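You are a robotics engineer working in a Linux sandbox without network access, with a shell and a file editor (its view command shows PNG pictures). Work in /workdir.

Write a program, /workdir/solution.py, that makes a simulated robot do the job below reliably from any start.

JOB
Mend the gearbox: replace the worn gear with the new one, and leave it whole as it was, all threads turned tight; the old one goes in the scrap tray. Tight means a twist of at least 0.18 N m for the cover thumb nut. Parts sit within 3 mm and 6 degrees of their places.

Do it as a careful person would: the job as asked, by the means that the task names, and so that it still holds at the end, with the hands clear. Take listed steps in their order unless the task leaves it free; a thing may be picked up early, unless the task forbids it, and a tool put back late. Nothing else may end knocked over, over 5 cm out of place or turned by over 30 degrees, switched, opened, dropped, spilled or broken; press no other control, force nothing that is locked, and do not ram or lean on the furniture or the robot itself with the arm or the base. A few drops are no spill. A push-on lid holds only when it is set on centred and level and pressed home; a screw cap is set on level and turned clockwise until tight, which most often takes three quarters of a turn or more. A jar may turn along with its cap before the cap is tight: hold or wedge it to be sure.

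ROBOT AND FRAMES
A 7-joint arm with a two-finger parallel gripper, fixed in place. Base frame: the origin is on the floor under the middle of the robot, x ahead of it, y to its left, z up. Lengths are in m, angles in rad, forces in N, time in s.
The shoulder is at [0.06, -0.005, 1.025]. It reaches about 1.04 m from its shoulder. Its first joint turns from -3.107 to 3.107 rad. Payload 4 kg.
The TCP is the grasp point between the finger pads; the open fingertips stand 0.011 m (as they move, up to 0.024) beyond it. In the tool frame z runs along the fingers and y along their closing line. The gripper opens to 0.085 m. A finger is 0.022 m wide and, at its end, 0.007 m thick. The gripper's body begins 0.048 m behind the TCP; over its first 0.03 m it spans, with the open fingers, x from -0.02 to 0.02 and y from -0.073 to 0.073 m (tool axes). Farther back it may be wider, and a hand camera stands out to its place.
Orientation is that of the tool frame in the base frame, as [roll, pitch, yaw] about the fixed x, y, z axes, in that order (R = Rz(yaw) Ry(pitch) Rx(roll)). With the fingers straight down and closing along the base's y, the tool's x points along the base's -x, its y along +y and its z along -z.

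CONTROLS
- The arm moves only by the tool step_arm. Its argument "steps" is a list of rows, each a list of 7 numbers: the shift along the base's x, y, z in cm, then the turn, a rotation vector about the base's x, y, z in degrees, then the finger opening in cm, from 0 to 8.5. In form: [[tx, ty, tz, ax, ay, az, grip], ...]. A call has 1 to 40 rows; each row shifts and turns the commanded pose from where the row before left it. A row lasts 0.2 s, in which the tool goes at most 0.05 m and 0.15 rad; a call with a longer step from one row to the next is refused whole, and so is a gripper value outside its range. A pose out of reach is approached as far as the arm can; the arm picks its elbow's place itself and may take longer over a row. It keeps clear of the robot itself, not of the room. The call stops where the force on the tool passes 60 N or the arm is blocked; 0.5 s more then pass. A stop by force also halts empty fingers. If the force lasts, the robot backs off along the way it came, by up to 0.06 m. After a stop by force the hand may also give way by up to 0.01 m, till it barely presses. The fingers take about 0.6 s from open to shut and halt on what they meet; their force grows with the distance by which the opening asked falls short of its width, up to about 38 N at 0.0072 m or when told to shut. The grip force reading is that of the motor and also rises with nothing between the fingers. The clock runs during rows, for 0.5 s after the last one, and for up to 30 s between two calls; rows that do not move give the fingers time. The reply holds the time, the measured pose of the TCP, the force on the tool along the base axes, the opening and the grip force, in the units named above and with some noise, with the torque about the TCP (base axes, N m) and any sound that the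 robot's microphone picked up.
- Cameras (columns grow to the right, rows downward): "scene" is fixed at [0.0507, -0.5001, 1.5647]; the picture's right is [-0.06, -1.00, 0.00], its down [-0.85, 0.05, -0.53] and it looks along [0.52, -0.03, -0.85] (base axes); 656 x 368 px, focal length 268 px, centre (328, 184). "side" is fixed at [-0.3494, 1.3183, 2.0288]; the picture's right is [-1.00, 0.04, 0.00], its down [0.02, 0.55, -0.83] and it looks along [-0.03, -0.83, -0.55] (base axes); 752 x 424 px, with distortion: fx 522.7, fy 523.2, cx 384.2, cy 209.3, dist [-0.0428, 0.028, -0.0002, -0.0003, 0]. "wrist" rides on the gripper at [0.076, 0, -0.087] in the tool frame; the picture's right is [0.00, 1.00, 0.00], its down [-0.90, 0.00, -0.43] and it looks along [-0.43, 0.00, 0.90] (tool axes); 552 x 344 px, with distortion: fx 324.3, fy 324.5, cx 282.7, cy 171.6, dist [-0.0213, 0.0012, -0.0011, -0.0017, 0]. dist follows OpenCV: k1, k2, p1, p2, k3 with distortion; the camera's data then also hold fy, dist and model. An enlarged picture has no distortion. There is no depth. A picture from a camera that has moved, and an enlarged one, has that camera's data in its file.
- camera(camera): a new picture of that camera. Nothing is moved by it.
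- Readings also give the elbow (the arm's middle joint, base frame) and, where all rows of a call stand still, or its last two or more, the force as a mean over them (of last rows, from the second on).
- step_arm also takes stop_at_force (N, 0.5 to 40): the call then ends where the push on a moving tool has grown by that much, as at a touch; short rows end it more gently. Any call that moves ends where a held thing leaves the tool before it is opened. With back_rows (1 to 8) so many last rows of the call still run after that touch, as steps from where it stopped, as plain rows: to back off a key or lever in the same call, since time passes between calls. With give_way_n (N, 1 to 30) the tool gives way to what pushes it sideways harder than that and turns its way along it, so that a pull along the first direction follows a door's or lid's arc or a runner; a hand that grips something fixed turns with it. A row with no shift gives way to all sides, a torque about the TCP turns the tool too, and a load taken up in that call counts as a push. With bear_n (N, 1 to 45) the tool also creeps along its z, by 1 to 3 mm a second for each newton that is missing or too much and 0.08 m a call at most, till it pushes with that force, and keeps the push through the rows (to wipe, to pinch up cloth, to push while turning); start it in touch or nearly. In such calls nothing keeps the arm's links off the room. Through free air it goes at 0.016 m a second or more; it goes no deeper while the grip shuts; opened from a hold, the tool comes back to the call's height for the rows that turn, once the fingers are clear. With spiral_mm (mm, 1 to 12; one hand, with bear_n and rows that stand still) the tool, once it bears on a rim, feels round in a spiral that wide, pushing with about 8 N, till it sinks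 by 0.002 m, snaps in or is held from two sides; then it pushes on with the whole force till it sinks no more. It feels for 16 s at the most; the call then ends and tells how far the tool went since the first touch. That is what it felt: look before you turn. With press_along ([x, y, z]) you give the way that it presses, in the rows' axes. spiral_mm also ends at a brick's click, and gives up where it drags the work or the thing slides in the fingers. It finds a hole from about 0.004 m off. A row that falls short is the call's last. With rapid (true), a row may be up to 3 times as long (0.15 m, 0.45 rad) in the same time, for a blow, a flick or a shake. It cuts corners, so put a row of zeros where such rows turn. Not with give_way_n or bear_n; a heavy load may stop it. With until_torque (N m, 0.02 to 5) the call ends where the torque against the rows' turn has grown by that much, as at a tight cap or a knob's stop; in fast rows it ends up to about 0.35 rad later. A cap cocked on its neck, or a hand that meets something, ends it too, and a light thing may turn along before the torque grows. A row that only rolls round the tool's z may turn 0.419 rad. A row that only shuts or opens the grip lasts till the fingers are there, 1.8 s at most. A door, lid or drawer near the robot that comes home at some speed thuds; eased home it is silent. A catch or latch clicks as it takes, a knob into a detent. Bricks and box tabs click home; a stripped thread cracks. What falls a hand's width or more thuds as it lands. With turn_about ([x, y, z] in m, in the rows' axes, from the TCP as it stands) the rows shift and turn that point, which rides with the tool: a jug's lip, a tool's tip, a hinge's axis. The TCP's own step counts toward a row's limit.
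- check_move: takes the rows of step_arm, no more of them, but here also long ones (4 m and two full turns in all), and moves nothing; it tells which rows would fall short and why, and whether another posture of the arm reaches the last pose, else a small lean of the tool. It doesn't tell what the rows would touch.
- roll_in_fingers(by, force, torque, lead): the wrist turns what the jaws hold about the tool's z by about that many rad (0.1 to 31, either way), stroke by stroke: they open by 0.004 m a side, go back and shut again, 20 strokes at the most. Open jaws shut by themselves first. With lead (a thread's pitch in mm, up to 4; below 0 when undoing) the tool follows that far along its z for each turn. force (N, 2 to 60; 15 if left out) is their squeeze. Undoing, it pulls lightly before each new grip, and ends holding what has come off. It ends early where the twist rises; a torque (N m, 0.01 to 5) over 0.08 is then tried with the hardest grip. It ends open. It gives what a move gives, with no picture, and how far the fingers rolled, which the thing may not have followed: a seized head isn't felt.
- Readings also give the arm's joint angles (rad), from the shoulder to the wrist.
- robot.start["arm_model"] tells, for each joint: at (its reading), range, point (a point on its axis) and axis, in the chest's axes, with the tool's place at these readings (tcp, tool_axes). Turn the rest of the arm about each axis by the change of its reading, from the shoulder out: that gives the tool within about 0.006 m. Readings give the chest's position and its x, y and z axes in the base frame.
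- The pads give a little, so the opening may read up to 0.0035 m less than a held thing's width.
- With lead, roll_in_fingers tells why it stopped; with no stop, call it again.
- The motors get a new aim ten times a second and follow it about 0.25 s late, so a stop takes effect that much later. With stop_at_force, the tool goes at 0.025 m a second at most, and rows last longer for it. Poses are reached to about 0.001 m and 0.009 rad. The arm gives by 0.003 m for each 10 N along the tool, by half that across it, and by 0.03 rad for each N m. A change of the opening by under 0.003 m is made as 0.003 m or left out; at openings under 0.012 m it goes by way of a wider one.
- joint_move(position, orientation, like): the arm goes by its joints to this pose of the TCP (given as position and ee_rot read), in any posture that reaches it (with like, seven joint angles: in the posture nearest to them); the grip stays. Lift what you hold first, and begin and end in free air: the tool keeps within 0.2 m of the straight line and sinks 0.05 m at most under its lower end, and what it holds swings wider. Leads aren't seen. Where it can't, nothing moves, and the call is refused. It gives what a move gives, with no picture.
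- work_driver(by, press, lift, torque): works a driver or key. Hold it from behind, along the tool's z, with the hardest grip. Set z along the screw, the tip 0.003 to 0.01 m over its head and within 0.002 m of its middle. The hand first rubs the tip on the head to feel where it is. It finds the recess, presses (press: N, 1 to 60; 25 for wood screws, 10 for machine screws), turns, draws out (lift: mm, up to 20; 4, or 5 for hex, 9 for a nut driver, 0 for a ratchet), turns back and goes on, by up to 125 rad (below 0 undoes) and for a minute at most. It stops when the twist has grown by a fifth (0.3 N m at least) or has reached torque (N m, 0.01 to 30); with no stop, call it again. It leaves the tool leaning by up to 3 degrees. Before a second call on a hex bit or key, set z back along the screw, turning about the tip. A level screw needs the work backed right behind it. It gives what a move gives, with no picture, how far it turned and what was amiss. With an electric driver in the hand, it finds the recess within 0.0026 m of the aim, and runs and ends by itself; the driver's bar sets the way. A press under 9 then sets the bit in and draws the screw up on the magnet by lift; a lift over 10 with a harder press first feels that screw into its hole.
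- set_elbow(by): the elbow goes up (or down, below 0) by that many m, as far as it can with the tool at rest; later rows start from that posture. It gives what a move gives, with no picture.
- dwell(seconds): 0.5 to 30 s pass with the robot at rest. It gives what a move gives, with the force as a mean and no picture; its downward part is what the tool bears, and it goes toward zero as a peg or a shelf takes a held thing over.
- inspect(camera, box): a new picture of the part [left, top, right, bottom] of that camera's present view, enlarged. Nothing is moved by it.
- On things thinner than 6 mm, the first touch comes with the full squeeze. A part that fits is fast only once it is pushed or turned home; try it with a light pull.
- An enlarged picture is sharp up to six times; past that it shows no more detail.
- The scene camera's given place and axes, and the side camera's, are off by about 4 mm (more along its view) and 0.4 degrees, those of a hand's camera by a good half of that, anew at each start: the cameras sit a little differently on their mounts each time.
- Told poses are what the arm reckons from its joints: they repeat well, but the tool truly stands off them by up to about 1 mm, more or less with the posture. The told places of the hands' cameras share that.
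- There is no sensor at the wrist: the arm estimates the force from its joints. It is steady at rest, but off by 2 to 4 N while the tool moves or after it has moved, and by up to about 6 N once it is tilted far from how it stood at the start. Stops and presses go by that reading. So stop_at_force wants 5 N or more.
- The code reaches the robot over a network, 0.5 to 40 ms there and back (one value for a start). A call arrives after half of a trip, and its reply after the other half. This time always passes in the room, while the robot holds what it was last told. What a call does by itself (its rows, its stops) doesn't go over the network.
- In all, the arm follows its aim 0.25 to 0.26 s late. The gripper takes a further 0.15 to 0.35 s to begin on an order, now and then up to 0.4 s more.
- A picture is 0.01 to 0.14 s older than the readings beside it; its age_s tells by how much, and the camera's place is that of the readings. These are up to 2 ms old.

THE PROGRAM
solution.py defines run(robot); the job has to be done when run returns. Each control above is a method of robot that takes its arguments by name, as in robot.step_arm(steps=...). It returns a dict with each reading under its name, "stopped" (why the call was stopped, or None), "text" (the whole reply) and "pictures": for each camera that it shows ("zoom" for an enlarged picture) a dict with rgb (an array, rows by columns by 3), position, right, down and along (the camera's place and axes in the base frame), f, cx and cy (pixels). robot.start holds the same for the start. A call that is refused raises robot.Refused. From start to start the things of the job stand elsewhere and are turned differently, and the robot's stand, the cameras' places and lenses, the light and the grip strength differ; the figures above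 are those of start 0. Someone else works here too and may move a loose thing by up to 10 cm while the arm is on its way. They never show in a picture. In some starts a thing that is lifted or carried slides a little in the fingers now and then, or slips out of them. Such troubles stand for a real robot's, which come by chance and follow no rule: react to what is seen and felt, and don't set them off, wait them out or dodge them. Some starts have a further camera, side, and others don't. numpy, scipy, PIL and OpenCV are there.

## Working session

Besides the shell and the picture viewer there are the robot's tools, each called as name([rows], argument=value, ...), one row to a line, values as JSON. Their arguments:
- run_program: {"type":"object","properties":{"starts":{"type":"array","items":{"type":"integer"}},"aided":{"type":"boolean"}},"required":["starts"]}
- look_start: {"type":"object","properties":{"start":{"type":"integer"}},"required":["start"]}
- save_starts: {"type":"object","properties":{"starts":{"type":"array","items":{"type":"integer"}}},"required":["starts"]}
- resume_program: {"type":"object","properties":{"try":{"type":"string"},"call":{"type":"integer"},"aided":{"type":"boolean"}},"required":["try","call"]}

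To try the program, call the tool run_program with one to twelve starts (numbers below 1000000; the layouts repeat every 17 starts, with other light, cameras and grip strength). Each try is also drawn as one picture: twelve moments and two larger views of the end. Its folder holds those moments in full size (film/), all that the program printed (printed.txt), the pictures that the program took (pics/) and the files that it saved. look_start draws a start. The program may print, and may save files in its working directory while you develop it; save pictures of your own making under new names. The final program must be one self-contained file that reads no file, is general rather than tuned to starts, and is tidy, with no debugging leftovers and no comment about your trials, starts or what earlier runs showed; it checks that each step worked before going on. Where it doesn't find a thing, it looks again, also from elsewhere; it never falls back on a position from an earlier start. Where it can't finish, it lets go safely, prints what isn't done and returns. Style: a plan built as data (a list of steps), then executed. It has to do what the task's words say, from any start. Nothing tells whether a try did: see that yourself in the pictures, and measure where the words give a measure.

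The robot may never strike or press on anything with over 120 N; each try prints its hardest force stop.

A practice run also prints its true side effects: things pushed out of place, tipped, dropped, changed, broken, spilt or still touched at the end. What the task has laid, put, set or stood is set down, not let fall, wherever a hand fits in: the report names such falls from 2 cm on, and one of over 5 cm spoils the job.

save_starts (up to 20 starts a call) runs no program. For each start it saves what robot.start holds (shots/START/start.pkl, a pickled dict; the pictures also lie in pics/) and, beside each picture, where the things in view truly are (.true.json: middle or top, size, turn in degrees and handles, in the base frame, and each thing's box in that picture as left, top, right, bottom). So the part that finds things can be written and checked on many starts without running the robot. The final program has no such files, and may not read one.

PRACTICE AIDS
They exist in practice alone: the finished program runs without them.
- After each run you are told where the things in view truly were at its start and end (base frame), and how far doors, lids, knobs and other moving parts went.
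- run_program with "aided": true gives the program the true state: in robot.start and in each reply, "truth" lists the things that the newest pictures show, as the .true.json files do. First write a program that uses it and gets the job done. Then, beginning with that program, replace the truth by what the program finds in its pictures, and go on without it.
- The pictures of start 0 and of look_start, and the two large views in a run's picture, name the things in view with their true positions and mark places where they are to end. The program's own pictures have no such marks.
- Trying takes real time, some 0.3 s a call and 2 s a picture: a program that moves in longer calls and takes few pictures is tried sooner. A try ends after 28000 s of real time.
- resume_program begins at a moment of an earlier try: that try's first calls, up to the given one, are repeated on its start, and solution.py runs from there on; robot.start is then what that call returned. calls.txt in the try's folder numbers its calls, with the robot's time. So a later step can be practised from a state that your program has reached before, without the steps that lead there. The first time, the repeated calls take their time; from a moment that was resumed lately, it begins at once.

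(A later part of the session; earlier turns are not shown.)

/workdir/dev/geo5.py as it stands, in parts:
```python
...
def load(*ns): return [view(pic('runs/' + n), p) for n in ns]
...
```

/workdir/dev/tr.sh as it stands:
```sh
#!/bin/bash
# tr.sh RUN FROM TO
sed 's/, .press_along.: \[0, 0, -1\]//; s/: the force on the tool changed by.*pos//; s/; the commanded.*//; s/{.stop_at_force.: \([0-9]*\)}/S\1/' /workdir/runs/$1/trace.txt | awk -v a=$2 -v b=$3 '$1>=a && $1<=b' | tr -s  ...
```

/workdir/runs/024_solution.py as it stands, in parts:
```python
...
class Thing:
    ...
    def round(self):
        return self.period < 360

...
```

```bash
cd /workdir; echo == 113; n=$(grep "TROUBLE it does not come" runs/024_start113/trace.txt | head -1 | awk '{print $1}'); W=180 dev/tr.sh 024_start113 $((n-16)) $((n+12))
```

```text
== 113
 69 188.3 step 30 [ 35. -54.4 188.4] err [-0.6 -0.1 0.2] F [0.9, -1.4, 0.2] T 0.01 o 26.9 q7 102 
 70 195.6 step 21 [ 34.7 -54.6 188.1] err [-0.5 0.2 -0.4] F [-1.7, -3.3, -0.5] T -0.06 o 26.9 q7 -64 
 70 195.6 lift 9
 71 196.5 step 2 S12 [ 34.6 -54.9 197.7] err [-0.7 0.5 0.2] F [-0.1, -0.7, 0.7] T -0.33 o 26.9 q7 -64 
 71 196.5 place_for table table [148.3 -85.2 0. ] yaw 45.0 tilt 0.0 (0.2s)
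 72 198.0 step 15 [109.7 -75.1 227.4] err [ 34.4 20.2 169.3] F [0.8, -2.8, 0.0] T -0.13 o 0.0 q7 -65 stopped in row 5: the held thing left the tool
 72 198.0 back_off front thumb nut
 73 200.1 step 6 [110.1 -75.3 272.3] err [-0.4 -0.1 -0.1] F [-1.0, -2.8, 0.2] T -0.2 o 8.2 q7 -66 
 73 200.1 grasp front thumb nut table
 73 200.1 find front thumb nut
 74 203.1 step 12 [109.8 -75.4 299.8] err [-0.5 0.2 -0.2] F [-0.8, -1.5, 1.4] T -0.05 o 8.2 q7 6 
 76 203.1 identify front thumb nut 0.6 True [0.93, 0.94, 0.83, 0.82, 0.33, 0.52, 0.71, 0.83] like [0.95, 0.11, 0.95, 0.95] [ 34. -54.9 157.2] yaw 134.9 tilt 0.0 | est-true [-0.3 -0
 76 203.1 search front thumb nut 0.6 True [] (2.8s)
 76 203.1 grip_for table [ 0. 0. 30.1] lean [ 0. -0. 0.] width 26 cost 0.0 (0.5s)
 77 208.5 step 6 [ 34. -55.2 232.1] err [-0.3 0.2 -0.2] F [0.8, 0.1, 0.3] T 0.03 o 40.2 q7 -1 
 78 208.5 fit_churn True [0.83] [ 459.2 -476.3 748.7] yaw -135.03 | est-true [-0.6 -0.4 0.8] dyaw -0.0 true tilt 0 (0.2s)
 79 208.5 see front thumb nut True [0.56, 0.84] [ 33.8 -54.2 157.3] yaw 134.9 tilt 0.0 | est-true [-0. -0.1 -0.1] dyaw -0.1 true tilt 0 (0.2s)
 80 211.5 step 10 S8 [ 33.6 -54.8 187. ] err [-0.2 0.6 -0.4] F [-1.1, -0.2, 1.5] T -0.06 o 40.2 q7 0 
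 81 212.6 step 1 [ 33.7 -54.4 187.2] err [-0. 0.2 -0.2] F [-1.1, -1.1, 2.0] T -0.09 o 25.4 q7 0 
 81 212.6 unscrew front thumb nut
 82 215.3 step 7 [ 33.4 -54.6 188.4] err [-0. 0.6 0.6] F [2.2, 0.0, 0.3] T -0.26 o 25.4 q7 108 
 83 226.1 step 30 [ 33.9 -54.1 189.1] err [ 0.1 -0.1 0.6] F [-0.2, -0.9, 2.6] T -0.27 o 25.4 q7 102 
 84 233.0 step 20 [ 34.5 -54.3 188.1] err [-0.6 -0.4 -0.5] F [-1.2, -1.9, 0.9] T -0.24 o 26.9 q7 -85 
 84 233.0 lift 9
 85 234.1 step 2 S12 [ 34.4 -54.2 187.8] err [-0.5 -0.4 -9.8] F [-0.7, -1.0, 1.1] T 0.05 o 26.9 q7 -85 stopped in row 2
 85 234.1 lift TROUBLE it does not come free
 85 234.1 back_off front thumb nut
 85 234.1 lift 13
 86 235.2 step 3 S12 [ 33.7 -54.1 201.7] err [0.6 0.4 0.9] F [1.2, -1.1, 0.9] T -0.18 o 26.9 q7 -85 
 86 235.2 place_for table table [148.5 -84.8 -0. ] yaw 165.0 tilt 0.0 (0.2s)
 87 239.1 step 16 [147.9 -84.6 59.1] err [0.5 0.3 1. ] F [-0.8, -2.8, -1.1] T 0.08 o 26.9 q7 -62 
 88 239.1 see_held True [0.86] front thumb nut in hand [-0. -0. 29.9] lean [-0. -0. 0.] | est-true [ 0.2 -0.1 1.8] dyaw 0.1 true tilt 0 (0.1s)
 89 240.7 step 5 S10 [148.2 -84.6 35.5] err [0.4 0.1 0.6] F [-1.6, -2.9, 1.0] T 0.06 o 26.9 q7 -61 
 90 242.5 step 6 S5 [148.4 -85.5 30.2] err [-0.3 0.6 4.3] F [0.5, -0.5, 2.1] T 0.02 o 26.9 q7 -61 stopped in row 6
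 90 242.5 lower 5 height 0.3 (0.0s)
 90 242.5 release front thumb nut
 91 244.2 step 4 [148.9 -85.1 75.9] err [-0.1 -0.7 0.7] F [-0.3, -1.5, 2.8] T -0.3 o 34.7 q7 -63 
 92 244.2 see front thumb nut True [0.8] [148.2 -84.9 0.1] yaw 165.0 tilt 0.0 | est-true [-0.3 0.2 0.7] dyaw -0.0 true tilt 0 (0.1s)
 92 244.2 bring left nut table
 92 244.2 grasp left thumb nut table
 92 244.2 grip_for table [ 0. 0. 30.1] lean [ 0. -0. 0.] width 26 cost 0.0 (0.5s)
 93 247.9 step 12 [-61.8 -12. 228.6] err [-0.4 -0.2 0.5] F [-0.1, -2.0, 0.5] T -0.16 o 40.2 q7 -71 
 94 247.9 fit_churn True [0.82] [ 458.6 -476.2 748.7] yaw -134.99 | est-true [ 0.4 -0.1 0.8] dyaw 0.0 true tilt 0 (0.2s)
 95 247.9 see left thumb nut True [0.85] [-62. -12. 153.1] yaw -0.0 tilt 0.0 | est-true [ 0.7 -0.8 0.7] dyaw 0.0 true tilt 0 (0.1s)
 96 250.7 step 10 S8 [-61.6 -11. 183.2] err [ 0.4 -0.9 0.1] F [0.5, -2.0, 1.8] T 0.07 o 40.2 q7 -69 
 97 251.8 step 1 [-61.5 -11.4 183.3] err [ 0.1 -0.7 0.2] F [-0.7, -0.2, 1.7] T -0.04 o 26.9 q7 -69 
 97 251.8 unscrew left thumb nut
```

```bash
cd /workdir; cat > /tmp/wg.py <<'EOF'
import pickle,sys,numpy as np
start,log=pickle.load(open(f'runs/{sys.argv[1]}/log.pkl','rb'))
last={}
for i,(n,kw,r) in enumerate(log):
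    if isinstance(r,dict) and 'truth' in r:
        t=r['truth']; t=t['things'] if isinstance(t,dict) else t
        for x in t:
            if any(w in x['name'] for w in sys.argv[2:]):
                p=np.round(np.array(x.get('centre',x.get('top')))*1000)
                if x['name'] not in last or np.abs(p-last[x['name']]).max()>3:
                    print(i+1,r.get('clock'),x['name'],p,x['yaw']); last[x['name']]=p
EOF
python /tmp/wg.py 024_start120 worn scrap; grep -n "left the tool\|identify crank.*True" runs/024_start120/trace.txt | tr -s ' ' | cut -c1-200; echo; for s in 112 113 114 115 116 117 118 119 120 124 127 128; do echo "$s $(grep -o -i "snap[a-z]*\|pop[a-z]*\|press_home\|bear_n.: [0-9]*" runs/024_start$s/trace.txt | tr '\n' ' ')"; done
```

```text
1 None worn gear [ 495. -441.  874.] -135.0
1 None icream scrap [ 269. -592.  752.] -136.0
4 11.8 scrap tray [ 269. -592.  756.] -136.0
150 409.6 worn gear [ 495. -441.  903.] -134.0
151 414.0 worn gear [ 271. -590.  792.] -164.0
154 416.0 worn gear [ 271. -590.  769.] -164.0
155 418.2 worn gear [ 271. -590.  764.] -165.0
311 791.2 worn gear [ 266. -593.  764.] -175.0
313 804.8 worn gear [ 250. -584.  764.] -153.0
146: 105 320.8 step 18 [-166.6 59. 229.3] err [-34.2 -10.4 169.1] F [-0.2, 0.4, -0.7] T 0.2 o 0.0 q7 67 stopped in row 8: the held thing left the tool; the commanded pose is now the measured one
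442: 303 761.4 step 20 [159.2 -83.8 223. ] err [-175.4 -4.1 0.3] F [-0.3, 1.1, -2.1] T 0.02 o 0.0 q7 36 stopped in row 7: the held thing left the tool; the commanded pose is now the measured one thud
448: 307 765.0 identify crank 0.6 True [0.46, 0.63, 0.67, 0.43, 0.61, 0.4, 0.36, 0.62] like [0.58, 0.76, 0.57, 0.76] [263.6 44.8 12.2] yaw 77.2 tilt 91.3 | est-true [ 0.4 1.3 -9.4] dyaw -0.8 true tilt
458: 313 804.8 step 31 [256.1 33.6 198.5] err [-385.7 -308. 143.3] F [0.2, -1.9, -0.5] T -0.04 o 0.0 q7 73 stopped in row 5: the held thing left the tool; the commanded pose is now the measured one
464: 317 809.0 identify crank 0.6 True [0.43, 0.5, 0.38, 0.45, 0.68, 0.39, 0.68, 0.45] like [0.97, 0.56, 0.35, 0.56] [218.1 70.9 10.3] yaw 74.9 tilt 83.5 | est-true [ 0.9 -0.3 0.4] dyaw 0.0 true tilt 

112 pop press_home bear_n': 24 snap 
113 pop press_home bear_n': 24 snap 
114 pop press_home bear_n': 24 snap 
115 pop press_home bear_n': 24 snap 
116 pop press_home bear_n': 24 bear_n': 34 snap 
117 pop press_home bear_n': 24 bear_n': 34 snap 
118 pop press_home bear_n': 24 bear_n': 34 snap 
119 pop press_home bear_n': 24 snap 
120 pop press_home bear_n': 24 snap 
124 pop bear_n': 8 bear_n': 8 press_home bear_n': 24 snap 
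127 pop press_home bear_n': 24 snap 
128 pop press_home bear_n': 24 snap 
```

```bash
cd /workdir; cat src/g_plan.py; awk 'length>120{print FILENAME": "FNR": "length}' src/*.py
```

```text
# ---------------------------------------------------------------- choosing grips and places

SPARE = 14                                  # how much wider than a part the fingers come down
MOST_LEAN = 72
EASE = 12                                   # from how far a tilt any part drops back into its rest
REGRIP = 50                                 # the cost of putting a part down on its way
AWKWARD = 150                               # the cost from which a way is compared with roundabout ones
RELIEF_CELL = 2.0
CLEARANCES = ({2: np.inf, 6: 8}, {6: np.inf, 12: 25, 24: 8})    # costs by distance, for the fingers and for the rest
ORIGIN = np.zeros((1, 3))


@dataclass(frozen=True)
class Grip:
    tool: np.ndarray                        # in the part's frame
    width: float
    cost: float = 0.0
    firm: bool = True                       # good for work on the gearbox
    rough: bool = False                     # not at one of the part's holds, so that the part may shift
    side: float = 0.0                       # how far round a round part it is from the same grip in grips_of

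    @property
    def opening(self):
        return min(self.width + SPARE, 85)


@dataclass(frozen=True)
class Places:
    """Where a part may be brought: to each of the poses moved to each of the spots, at a cost."""
    kind: str                               # 'seat', 'scrap tray', 'table' or 'way station'
    poses: np.ndarray
    spots: np.ndarray
    costs: np.ndarray
    alike: int = 1                          # so many poses in a row differ only by a round part's turn about its axis

    def poses_for(self, grip):
        return self.poses if self.kind == 'seat' else self.poses @ spin(-grip.side)


@lru_cache(None)
def grips_of(part):
    """The ways to hold a part: for a round one from one side only, since any other is as good."""
    grips = []
    for rank, hold in enumerate(part.holds):
        for side, pitch, depth in grid([0] if part.round else [0, 180], np.arange(-180, 180, 7.5), (6, 3.5, 1)):
            tool = (pose(hold.centre, hold.turn) @ spin(side) @ pose(turn=(0, pitch, 0))
                    @ FLIP @ shift(z=depth - fingertip(hold.width)))
            grips.append(Grip(tool, hold.width, 12 * rank + 4 * (6 - depth), rank == 0 and depth > 3))
    return grips


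@lru_cache(None)
def hand_points(opening):
    """Points over the fingers, then over the rest of the hand, each followed by the direction that it faces."""
    def faces(boxes, step):
        for low, high in boxes:
            for axis in range(3):
                for sign, end in (-1, low), (1, high):
                    points = grid(*([end[k]] if k == axis else np.linspace(a, b, math.ceil((b - a) / step) + 1)
                                    for k, (a, b) in enumerate(zip(low, high))))
                    yield np.c_[points, np.tile(sign * np.eye(3)[axis], (len(points), 1))]

    boxes = hand_boxes(opening)
    return np.vstack([*faces(boxes[[0, 1, 3, 4]], 5.6)]), np.vstack([*faces(boxes[[2, 5, 6, 7, 8]], 17)])


class Planner:
    """Chooses how to take a part and where to put it, for a hand that comes from above."""

    def __init__(self, world, part):
        self.world, self.arm, self.part = world, world.arm, part
        size = (round(2 * EXTENT / RELIEF_CELL) + 1,) * 2
        heights = cv2.resize(300 * world.blocked.astype(np.float32), size, interpolation=cv2.INTER_NEAREST)
        for thing in world.standing(part):
            points = apply(thing.pose, thing.skin)
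            np.maximum.at(heights, self.cells(points), points[:, 2] - world.table)
        self.relief = {margin: cv2.dilate(heights, cv2.getStructuringElement(cv2.MORPH_ELLIPSE, (margin + 1,) * 2))
                       for margins in CLEARANCES for margin in margins}
        self.bare = cv2.resize(world.bare, size, interpolation=cv2.INTER_NEAREST) & (self.relief[2] < 1)
        self.skin = part.skin[::1 + len(part.skin) // 300]

    def cells(self, points):
        index = (points[..., :2] - self.world.map_middle[:2] + EXTENT) / RELIEF_CELL + 0.5
        index = index.clip(0, 2 * EXTENT / RELIEF_CELL).astype(int)
        return index[..., 0], index[..., 1]

    # -- what a pose of the hand costs; infinite if it cannot be had

    def crowding(self, tool, spots, opening):
        """How close the hand comes to the table and to other things, when moved to each of the spots."""
        costs = np.zeros(len(spots))
        for points, gap, margins in zip(hand_points(round(opening)), (1, 5), CLEARANCES):
            points = apply(tool, points[points[:, 3:] @ tool[2, :3] < -0.05, :3])
            heights = points[:, 2] + spots[0, 2] - self.world.table - gap
            if heights.min() < 0:
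                return np.inf
            cells = self.cells(points + spots[:, None])
            for margin, cost in margins.items():
                costs[(heights < self.relief[margin][cells]).any(1)] += cost
        return costs

    def fouls(self, grip, tools):
        """Whether the hand, as it comes down and shuts, would meet the part itself beside its hold."""
        points = apply(inv(grip.tool), self.skin)
        wide = abs(points[:, 1]) > grip.width / 2 + 2
        under = points - np.arange(0, 41, 8)[:, None, None, None] * tools[:, None, 2, :3]
        fingers_hit = wide & (abs(under[..., 0]) < 12) & (under[..., 2] < fingertip(grip.width) + 1)
        return (fingers_hit | (abs(under[..., 0]) < 25) & (under[..., 2] < -44)).any((0, 2))

    def strain(self, tools, on_pin):
        """How awkward tool poses are for the arm."""
        twist, bend, span = self.arm.posture(tools)
        lean = angle_between(-tools[..., :3, 2], UP)
        short = self.arm.shortfall(shift(z=self.part.tip if on_pin else 10) @ tools)
        possible = (abs(twist) <= TWIST) & (20 < bend) & (bend < 112) & (span > 330)
        possible &= short <= (self.part.slop if on_pin else 1.5)
        costs = 0.6 * lean + 0.03 * abs(twist) + 3 * short
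        if on_pin:
            possible &= lean <= (MOST_LEAN if self.part.thread is None else 0.5)
            costs += 2 * AWKWARD * (lean > 20)
        return np.where(possible, costs, np.inf)

    def efforts(self, grip, places, on_pin=False):
        """The places' costs, with those of the hand that holds the part there."""
        tools = places.poses @ grip.tool
        able = (abs(tools[:, 2, 1]) < 0.35) & (angle_between(-tools[:, :3, 2], UP) < MOST_LEAN) & (grip.firm >= on_pin)
        costs = np.full(places.costs.shape, np.inf)
        if able.any() and costs.size:
            able[able] = ~self.fouls(grip, tools[able])
            moved = np.repeat(tools[able, None], len(places.spots), 1)
            moved[..., :3, 3] += places.spots
            costs[able] = places.costs[able] + self.strain(moved, on_pin)
        for tool, row in zip(tools, costs):
            if np.isfinite(row).any():
                row[np.isfinite(row)] += self.crowding(tool, places.spots[np.isfinite(row)], grip.opening)
        return costs

    def eased(self, grip, place):
        """A pose from which the part tips into a place by itself, so that the hand need not lean so far."""
        lean = lean_of(place @ grip.tool)
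        ease = min(norm(lean) - 25, self.part.settle if tilt_of(place) < 1 else EASE)
        if ease <= 0:
            return place
        foot = np.r_[apply(place, self.part.middle)[:2], apply(place, self.part.corners)[:, 2].min()]
        return self.part.resting(pose(turn=-ease * lean / norm(lean)) @ place, foot)

    def arrivals(self, grip, places):
        """The cost of putting the part, so held, in each of the places."""
        if places.kind == 'seat':
            wound_up = self.arm.posture(places.poses @ grip.tool)[0] >= TWIST - 20
            return self.efforts(grip, places, True) + np.where(wound_up | (self.part.thread is None), 0, np.inf)[:, None]
        poses = places.poses_for(grip)
        near = angle_between(-(poses @ grip.tool)[:, :3, 2], UP) < MOST_LEAN + max(self.part.settle, EASE)
        poses = [self.eased(grip, place) if worth_it else place for place, worth_it in zip(poses, near)]
        return self.efforts(grip, replace(places, poses=shift(z=3) @ poses))

    # -- the options

    def picks(self):
        """The ways to take the part as it lies, cheapest first, as (cost, number in grips_of, grip)."""
        part, up, found = self.part, self.part.pose[2, :3], []
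        sides = [0] if not part.round else range(0, 360, 15) if abs(up[2]) > 0.95 else bearing(up) + np.r_[0, 180]
        here = Places('', part.pose @ [spin(side) for side in sides], ORIGIN, np.zeros((len(sides), 1)))
        for number, grip in enumerate(grips_of(part)):
            for side, cost in zip(sides, self.efforts(grip, here, self.world.on_pin(part))[:, 0]):
                if cost < np.inf:
                    turned = replace(grip, tool=spin(side) @ grip.tool, side=side)
                    swing = abs(self.arm.posture(part.pose @ turned.tool)[0] - self.arm.twist)
                    found.append((cost + grip.cost + 0.03 * swing, number, turned))
        return sorted(found, key=first)

    def pinches(self):
        """Rough grips across the part, however it lies, cheapest first, as (cost, grip)."""
        part, found, side = self.part, [], bearing(self.part.pose[2]) * self.part.round
        skin, here = apply(part.pose, part.skin), Places('', part.pose[None], ORIGIN, np.zeros((1, 1)))
        for centre in apply(part.pose, [part.middle, *(hold.centre for hold in part.holds)]):
            for yaw, pitch in grid(np.arange(0, 360, 15), np.arange(-45, 46, 7.5)):
                frame = upright(centre, yaw) @ pose(turn=(0, pitch, 0)) @ FLIP
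                depth = min(12, (centre[2] - skin[:, 2].min() - 2 - 11 * abs(frame[2, 0])) / -frame[2, 2])
                points = apply(inv(frame), skin)
                across = points[(abs(points[:, 0]) < 11) & (points[:, 2] < depth), 1]
                width = np.ptp(across) if len(across) else 0
                if 6 < width < 79 and depth > 0:
                    tool = frame @ shift(y=across.min() + width / 2, z=depth - fingertip(width))
                    grip = Grip(inv(part.pose) @ tool, width, firm=False, rough=True, side=side)
                    found.append((self.efforts(grip, here)[0, 0] + 0.2 * width - depth, grip))
        return sorted((option for option in found if option[0] < np.inf), key=first)

    def seats(self):
        yaws = np.arange(0, 360, max(self.part.period, 90) if self.part.period else 15)
        poses = np.array([self.world.seat_of(self.part) @ spin(yaw) for yaw in yaws])
        return Places('seat', poses, ORIGIN, 25.0 * (yaws[:, None] > 0) * (self.part.thread is None))

    def scrap(self):
        floor = apply(self.world.things['scrap tray'].pose, TRAY_FLOOR * UP)
        poses = [self.part.resting(spin(yaw) @ pose(turn=rest), floor)
                 for rest in self.part.steady_rests for yaw in range(0, 360, 15)]
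        return Places('scrap tray', np.array(poses), ORIGIN, np.zeros((len(poses), 1)))

    def parking(self, kind, rest=UPRIGHT):
        """Bare spots beside the churn where the part, in a rest, has room around it."""
        part, churn, bare = self.part, self.world.churn.pose, self.bare.copy()
        for other, place in self.world.kept_for.items():
            if kind == 'table' and other is not part and self.world.seated(other):
                cv2.fillConvexPoly(bare, cv2.convexHull(np.c_[self.cells(apply(place, other.corners))[::-1]]), 0)
        room = RELIEF_CELL * cv2.distanceTransform(bare, cv2.DIST_L2, 5)
        across = np.arange(-390, 391, 15 if kind == 'table' else 39)
        spots = churn[:3, 3] + grid(across, across, [0.0])
        spots = spots[room[self.cells(spots)] > 15]
        flips = (0, 180) if part.round and rest not in (UPRIGHT, ON_HEAD) else (0,)
        poses = np.array([part.resting(spin(yaw_of(churn) + yaw) @ pose(turn=rest) @ spin(flip), np.zeros(3))
                          for yaw in range(0, 360, 15 if kind == 'table' else 30) for flip in flips])
        gaps = np.array([room[self.cells(spots[:, None] + apply(place, self.skin[::2]))].min(1) for place in poses])
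        offsets = spots - churn[:3, 3]
        outward = offsets @ heading(bearing(churn[:3, 3] - self.arm.shoulder))
        brink = np.maximum(170 - np.array([self.world.inland[self.world.cell_of(spot)] for spot in spots]), 0)
        costs = (0.12 * abs(np.linalg.norm(offsets, axis=1) - 175) + 1.3 * np.maximum(40 - gaps, 0)
                 + 0.06 * np.maximum(outward, 0) + (0.002 if part.name == 'cover' else 0.006) * brink ** 2)
        costs[gaps < 8] = np.inf
        return Places(kind, poses, spots, costs, len(poses) if part.round and len(flips) == 1 else len(flips))

    def makeshift(self, goal):
        """The places that will do for a part that is only to be out of the way and cannot be stood up."""
        options = [self.parking('table', rest) for rest in self.part.steady_rests[1:] if goal == 'table']
        return [replace(places, costs=places.costs + 5 * AWKWARD) for places in options]

    def places(self, goal):
        return self.seats() if goal == 'seat' else self.scrap() if goal == 'scrap tray' else self.parking(goal)

    def routes(self, goal):
        """Ways to the goal on which the part is put down and taken anew, perhaps more than once.

        Gives for each of grips_of the cost from there on, and the way stations with the same.
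        """
        grips, goals = grips_of(self.part), self.places(goal)
        stations = [self.parking('way station', rest) for rest in self.part.steady_rests]
        if goal == 'table':
            goals = stations[0]
        direct = np.array([self.arrivals(grip, goals).min(initial=np.inf) for grip in grips])
        ins = [np.array([self.arrivals(grip, station) for grip in grips]) for station in stations]
        outs = [np.array([self.efforts(grip, station) + grip.cost for grip in grips]) for station in stations]
        onward, rests = direct, []
        for _ in range(3):
            rests = [(out + onward[:, None, None]).min(0) + REGRIP for out in outs]
            rests = [rest.reshape(-1, station.alike, len(station.spots)).min(1).repeat(station.alike, 0)
                     for rest, station in zip(rests, stations)]
            onward = np.min([direct, *((way + rest).min((1, 2), initial=np.inf) for way, rest in zip(ins, rests))], 0)
        return onward, [replace(station, costs=station.costs + rest) for station, rest in zip(stations, rests)]

    # -- the choice

    def grip_for(self, goal):
        """The grip with which the part gets to its goal, or else nearer to that."""
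        picks, places, options = self.picks(), self.places(goal), []
        for cost, _, grip in picks[:400]:
            if len(options) > (20 if goal == 'seat' else 2):
                break
            more = self.arrivals(grip, places).min(initial=np.inf)
            if more < AWKWARD:
                options.append((cost + more, grip))
        if not options:
            onward, stations = self.routes(goal)
            options = [(cost + onward[number], grip) for cost, number, grip in picks if onward[number] < np.inf]
        if not options:
            options = [(cost + self.best_place(grip, [places, *stations, *self.makeshift(goal)])[0], grip)
                       for cost, grip in self.pinches()[:20]]
        cost, grip = min(options, key=first, default=(np.inf, None))
        if cost == np.inf:
            raise Trouble('there is no way to take it')
        return grip

    def best_place(self, grip, options):
        """The cheapest place among several sets of them, as (cost, pose, kind)."""
        found = [(np.inf, None, None)]
        for places in options:
            costs = self.arrivals(grip, places)
            for k in np.argsort(costs, axis=None)[:min(60, np.isfinite(costs).sum())]:
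                turn, spot = np.unravel_index(k, costs.shape)
                place = pose(places.spots[spot]) @ places.poses_for(grip)[turn]
                swing = abs(self.arm.posture(place @ grip.tool)[0] - self.arm.twist)
                found.append((costs[turn, spot] + 0.05 * swing, place, places.kind))
        return min(found, key=first)

    def keep_room(self):
        """Keep a spot on the table free for the part."""
        usual = min(grips_of(self.part), key=lambda grip: grip.cost + norm(lean_of(grip.tool)))
        _, place, kind = self.best_place(usual, [self.parking('table')])
        if kind:
            self.world.kept_for[self.part] = place

    def place_for(self, goal):
        """For the held part: the pose in which to let go of it, the pose that it then takes, and the kind of place."""
        grip = replace(self.world.grip, tool=inv(self.world.in_hand))
        places = self.places(goal)
        cost, place, kind = self.best_place(grip, [places])
        if cost > AWKWARD:
            cost, place, kind = self.best_place(grip, [places, *self.routes(goal)[1], *self.makeshift(goal)])
        if not kind:                        # it has slid so far in that the fingertips touch down first
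            cost, place, kind = self.best_place(replace(grip, tool=grip.tool @ shift(z=-5)), [self.parking('table')])
        if not kind:
            raise Trouble('there is no place to put it')
        return place if kind == 'seat' else self.eased(grip, place), place, kind


src/d_vision.py: 258: 122
src/g_plan.py: 151: 121
```

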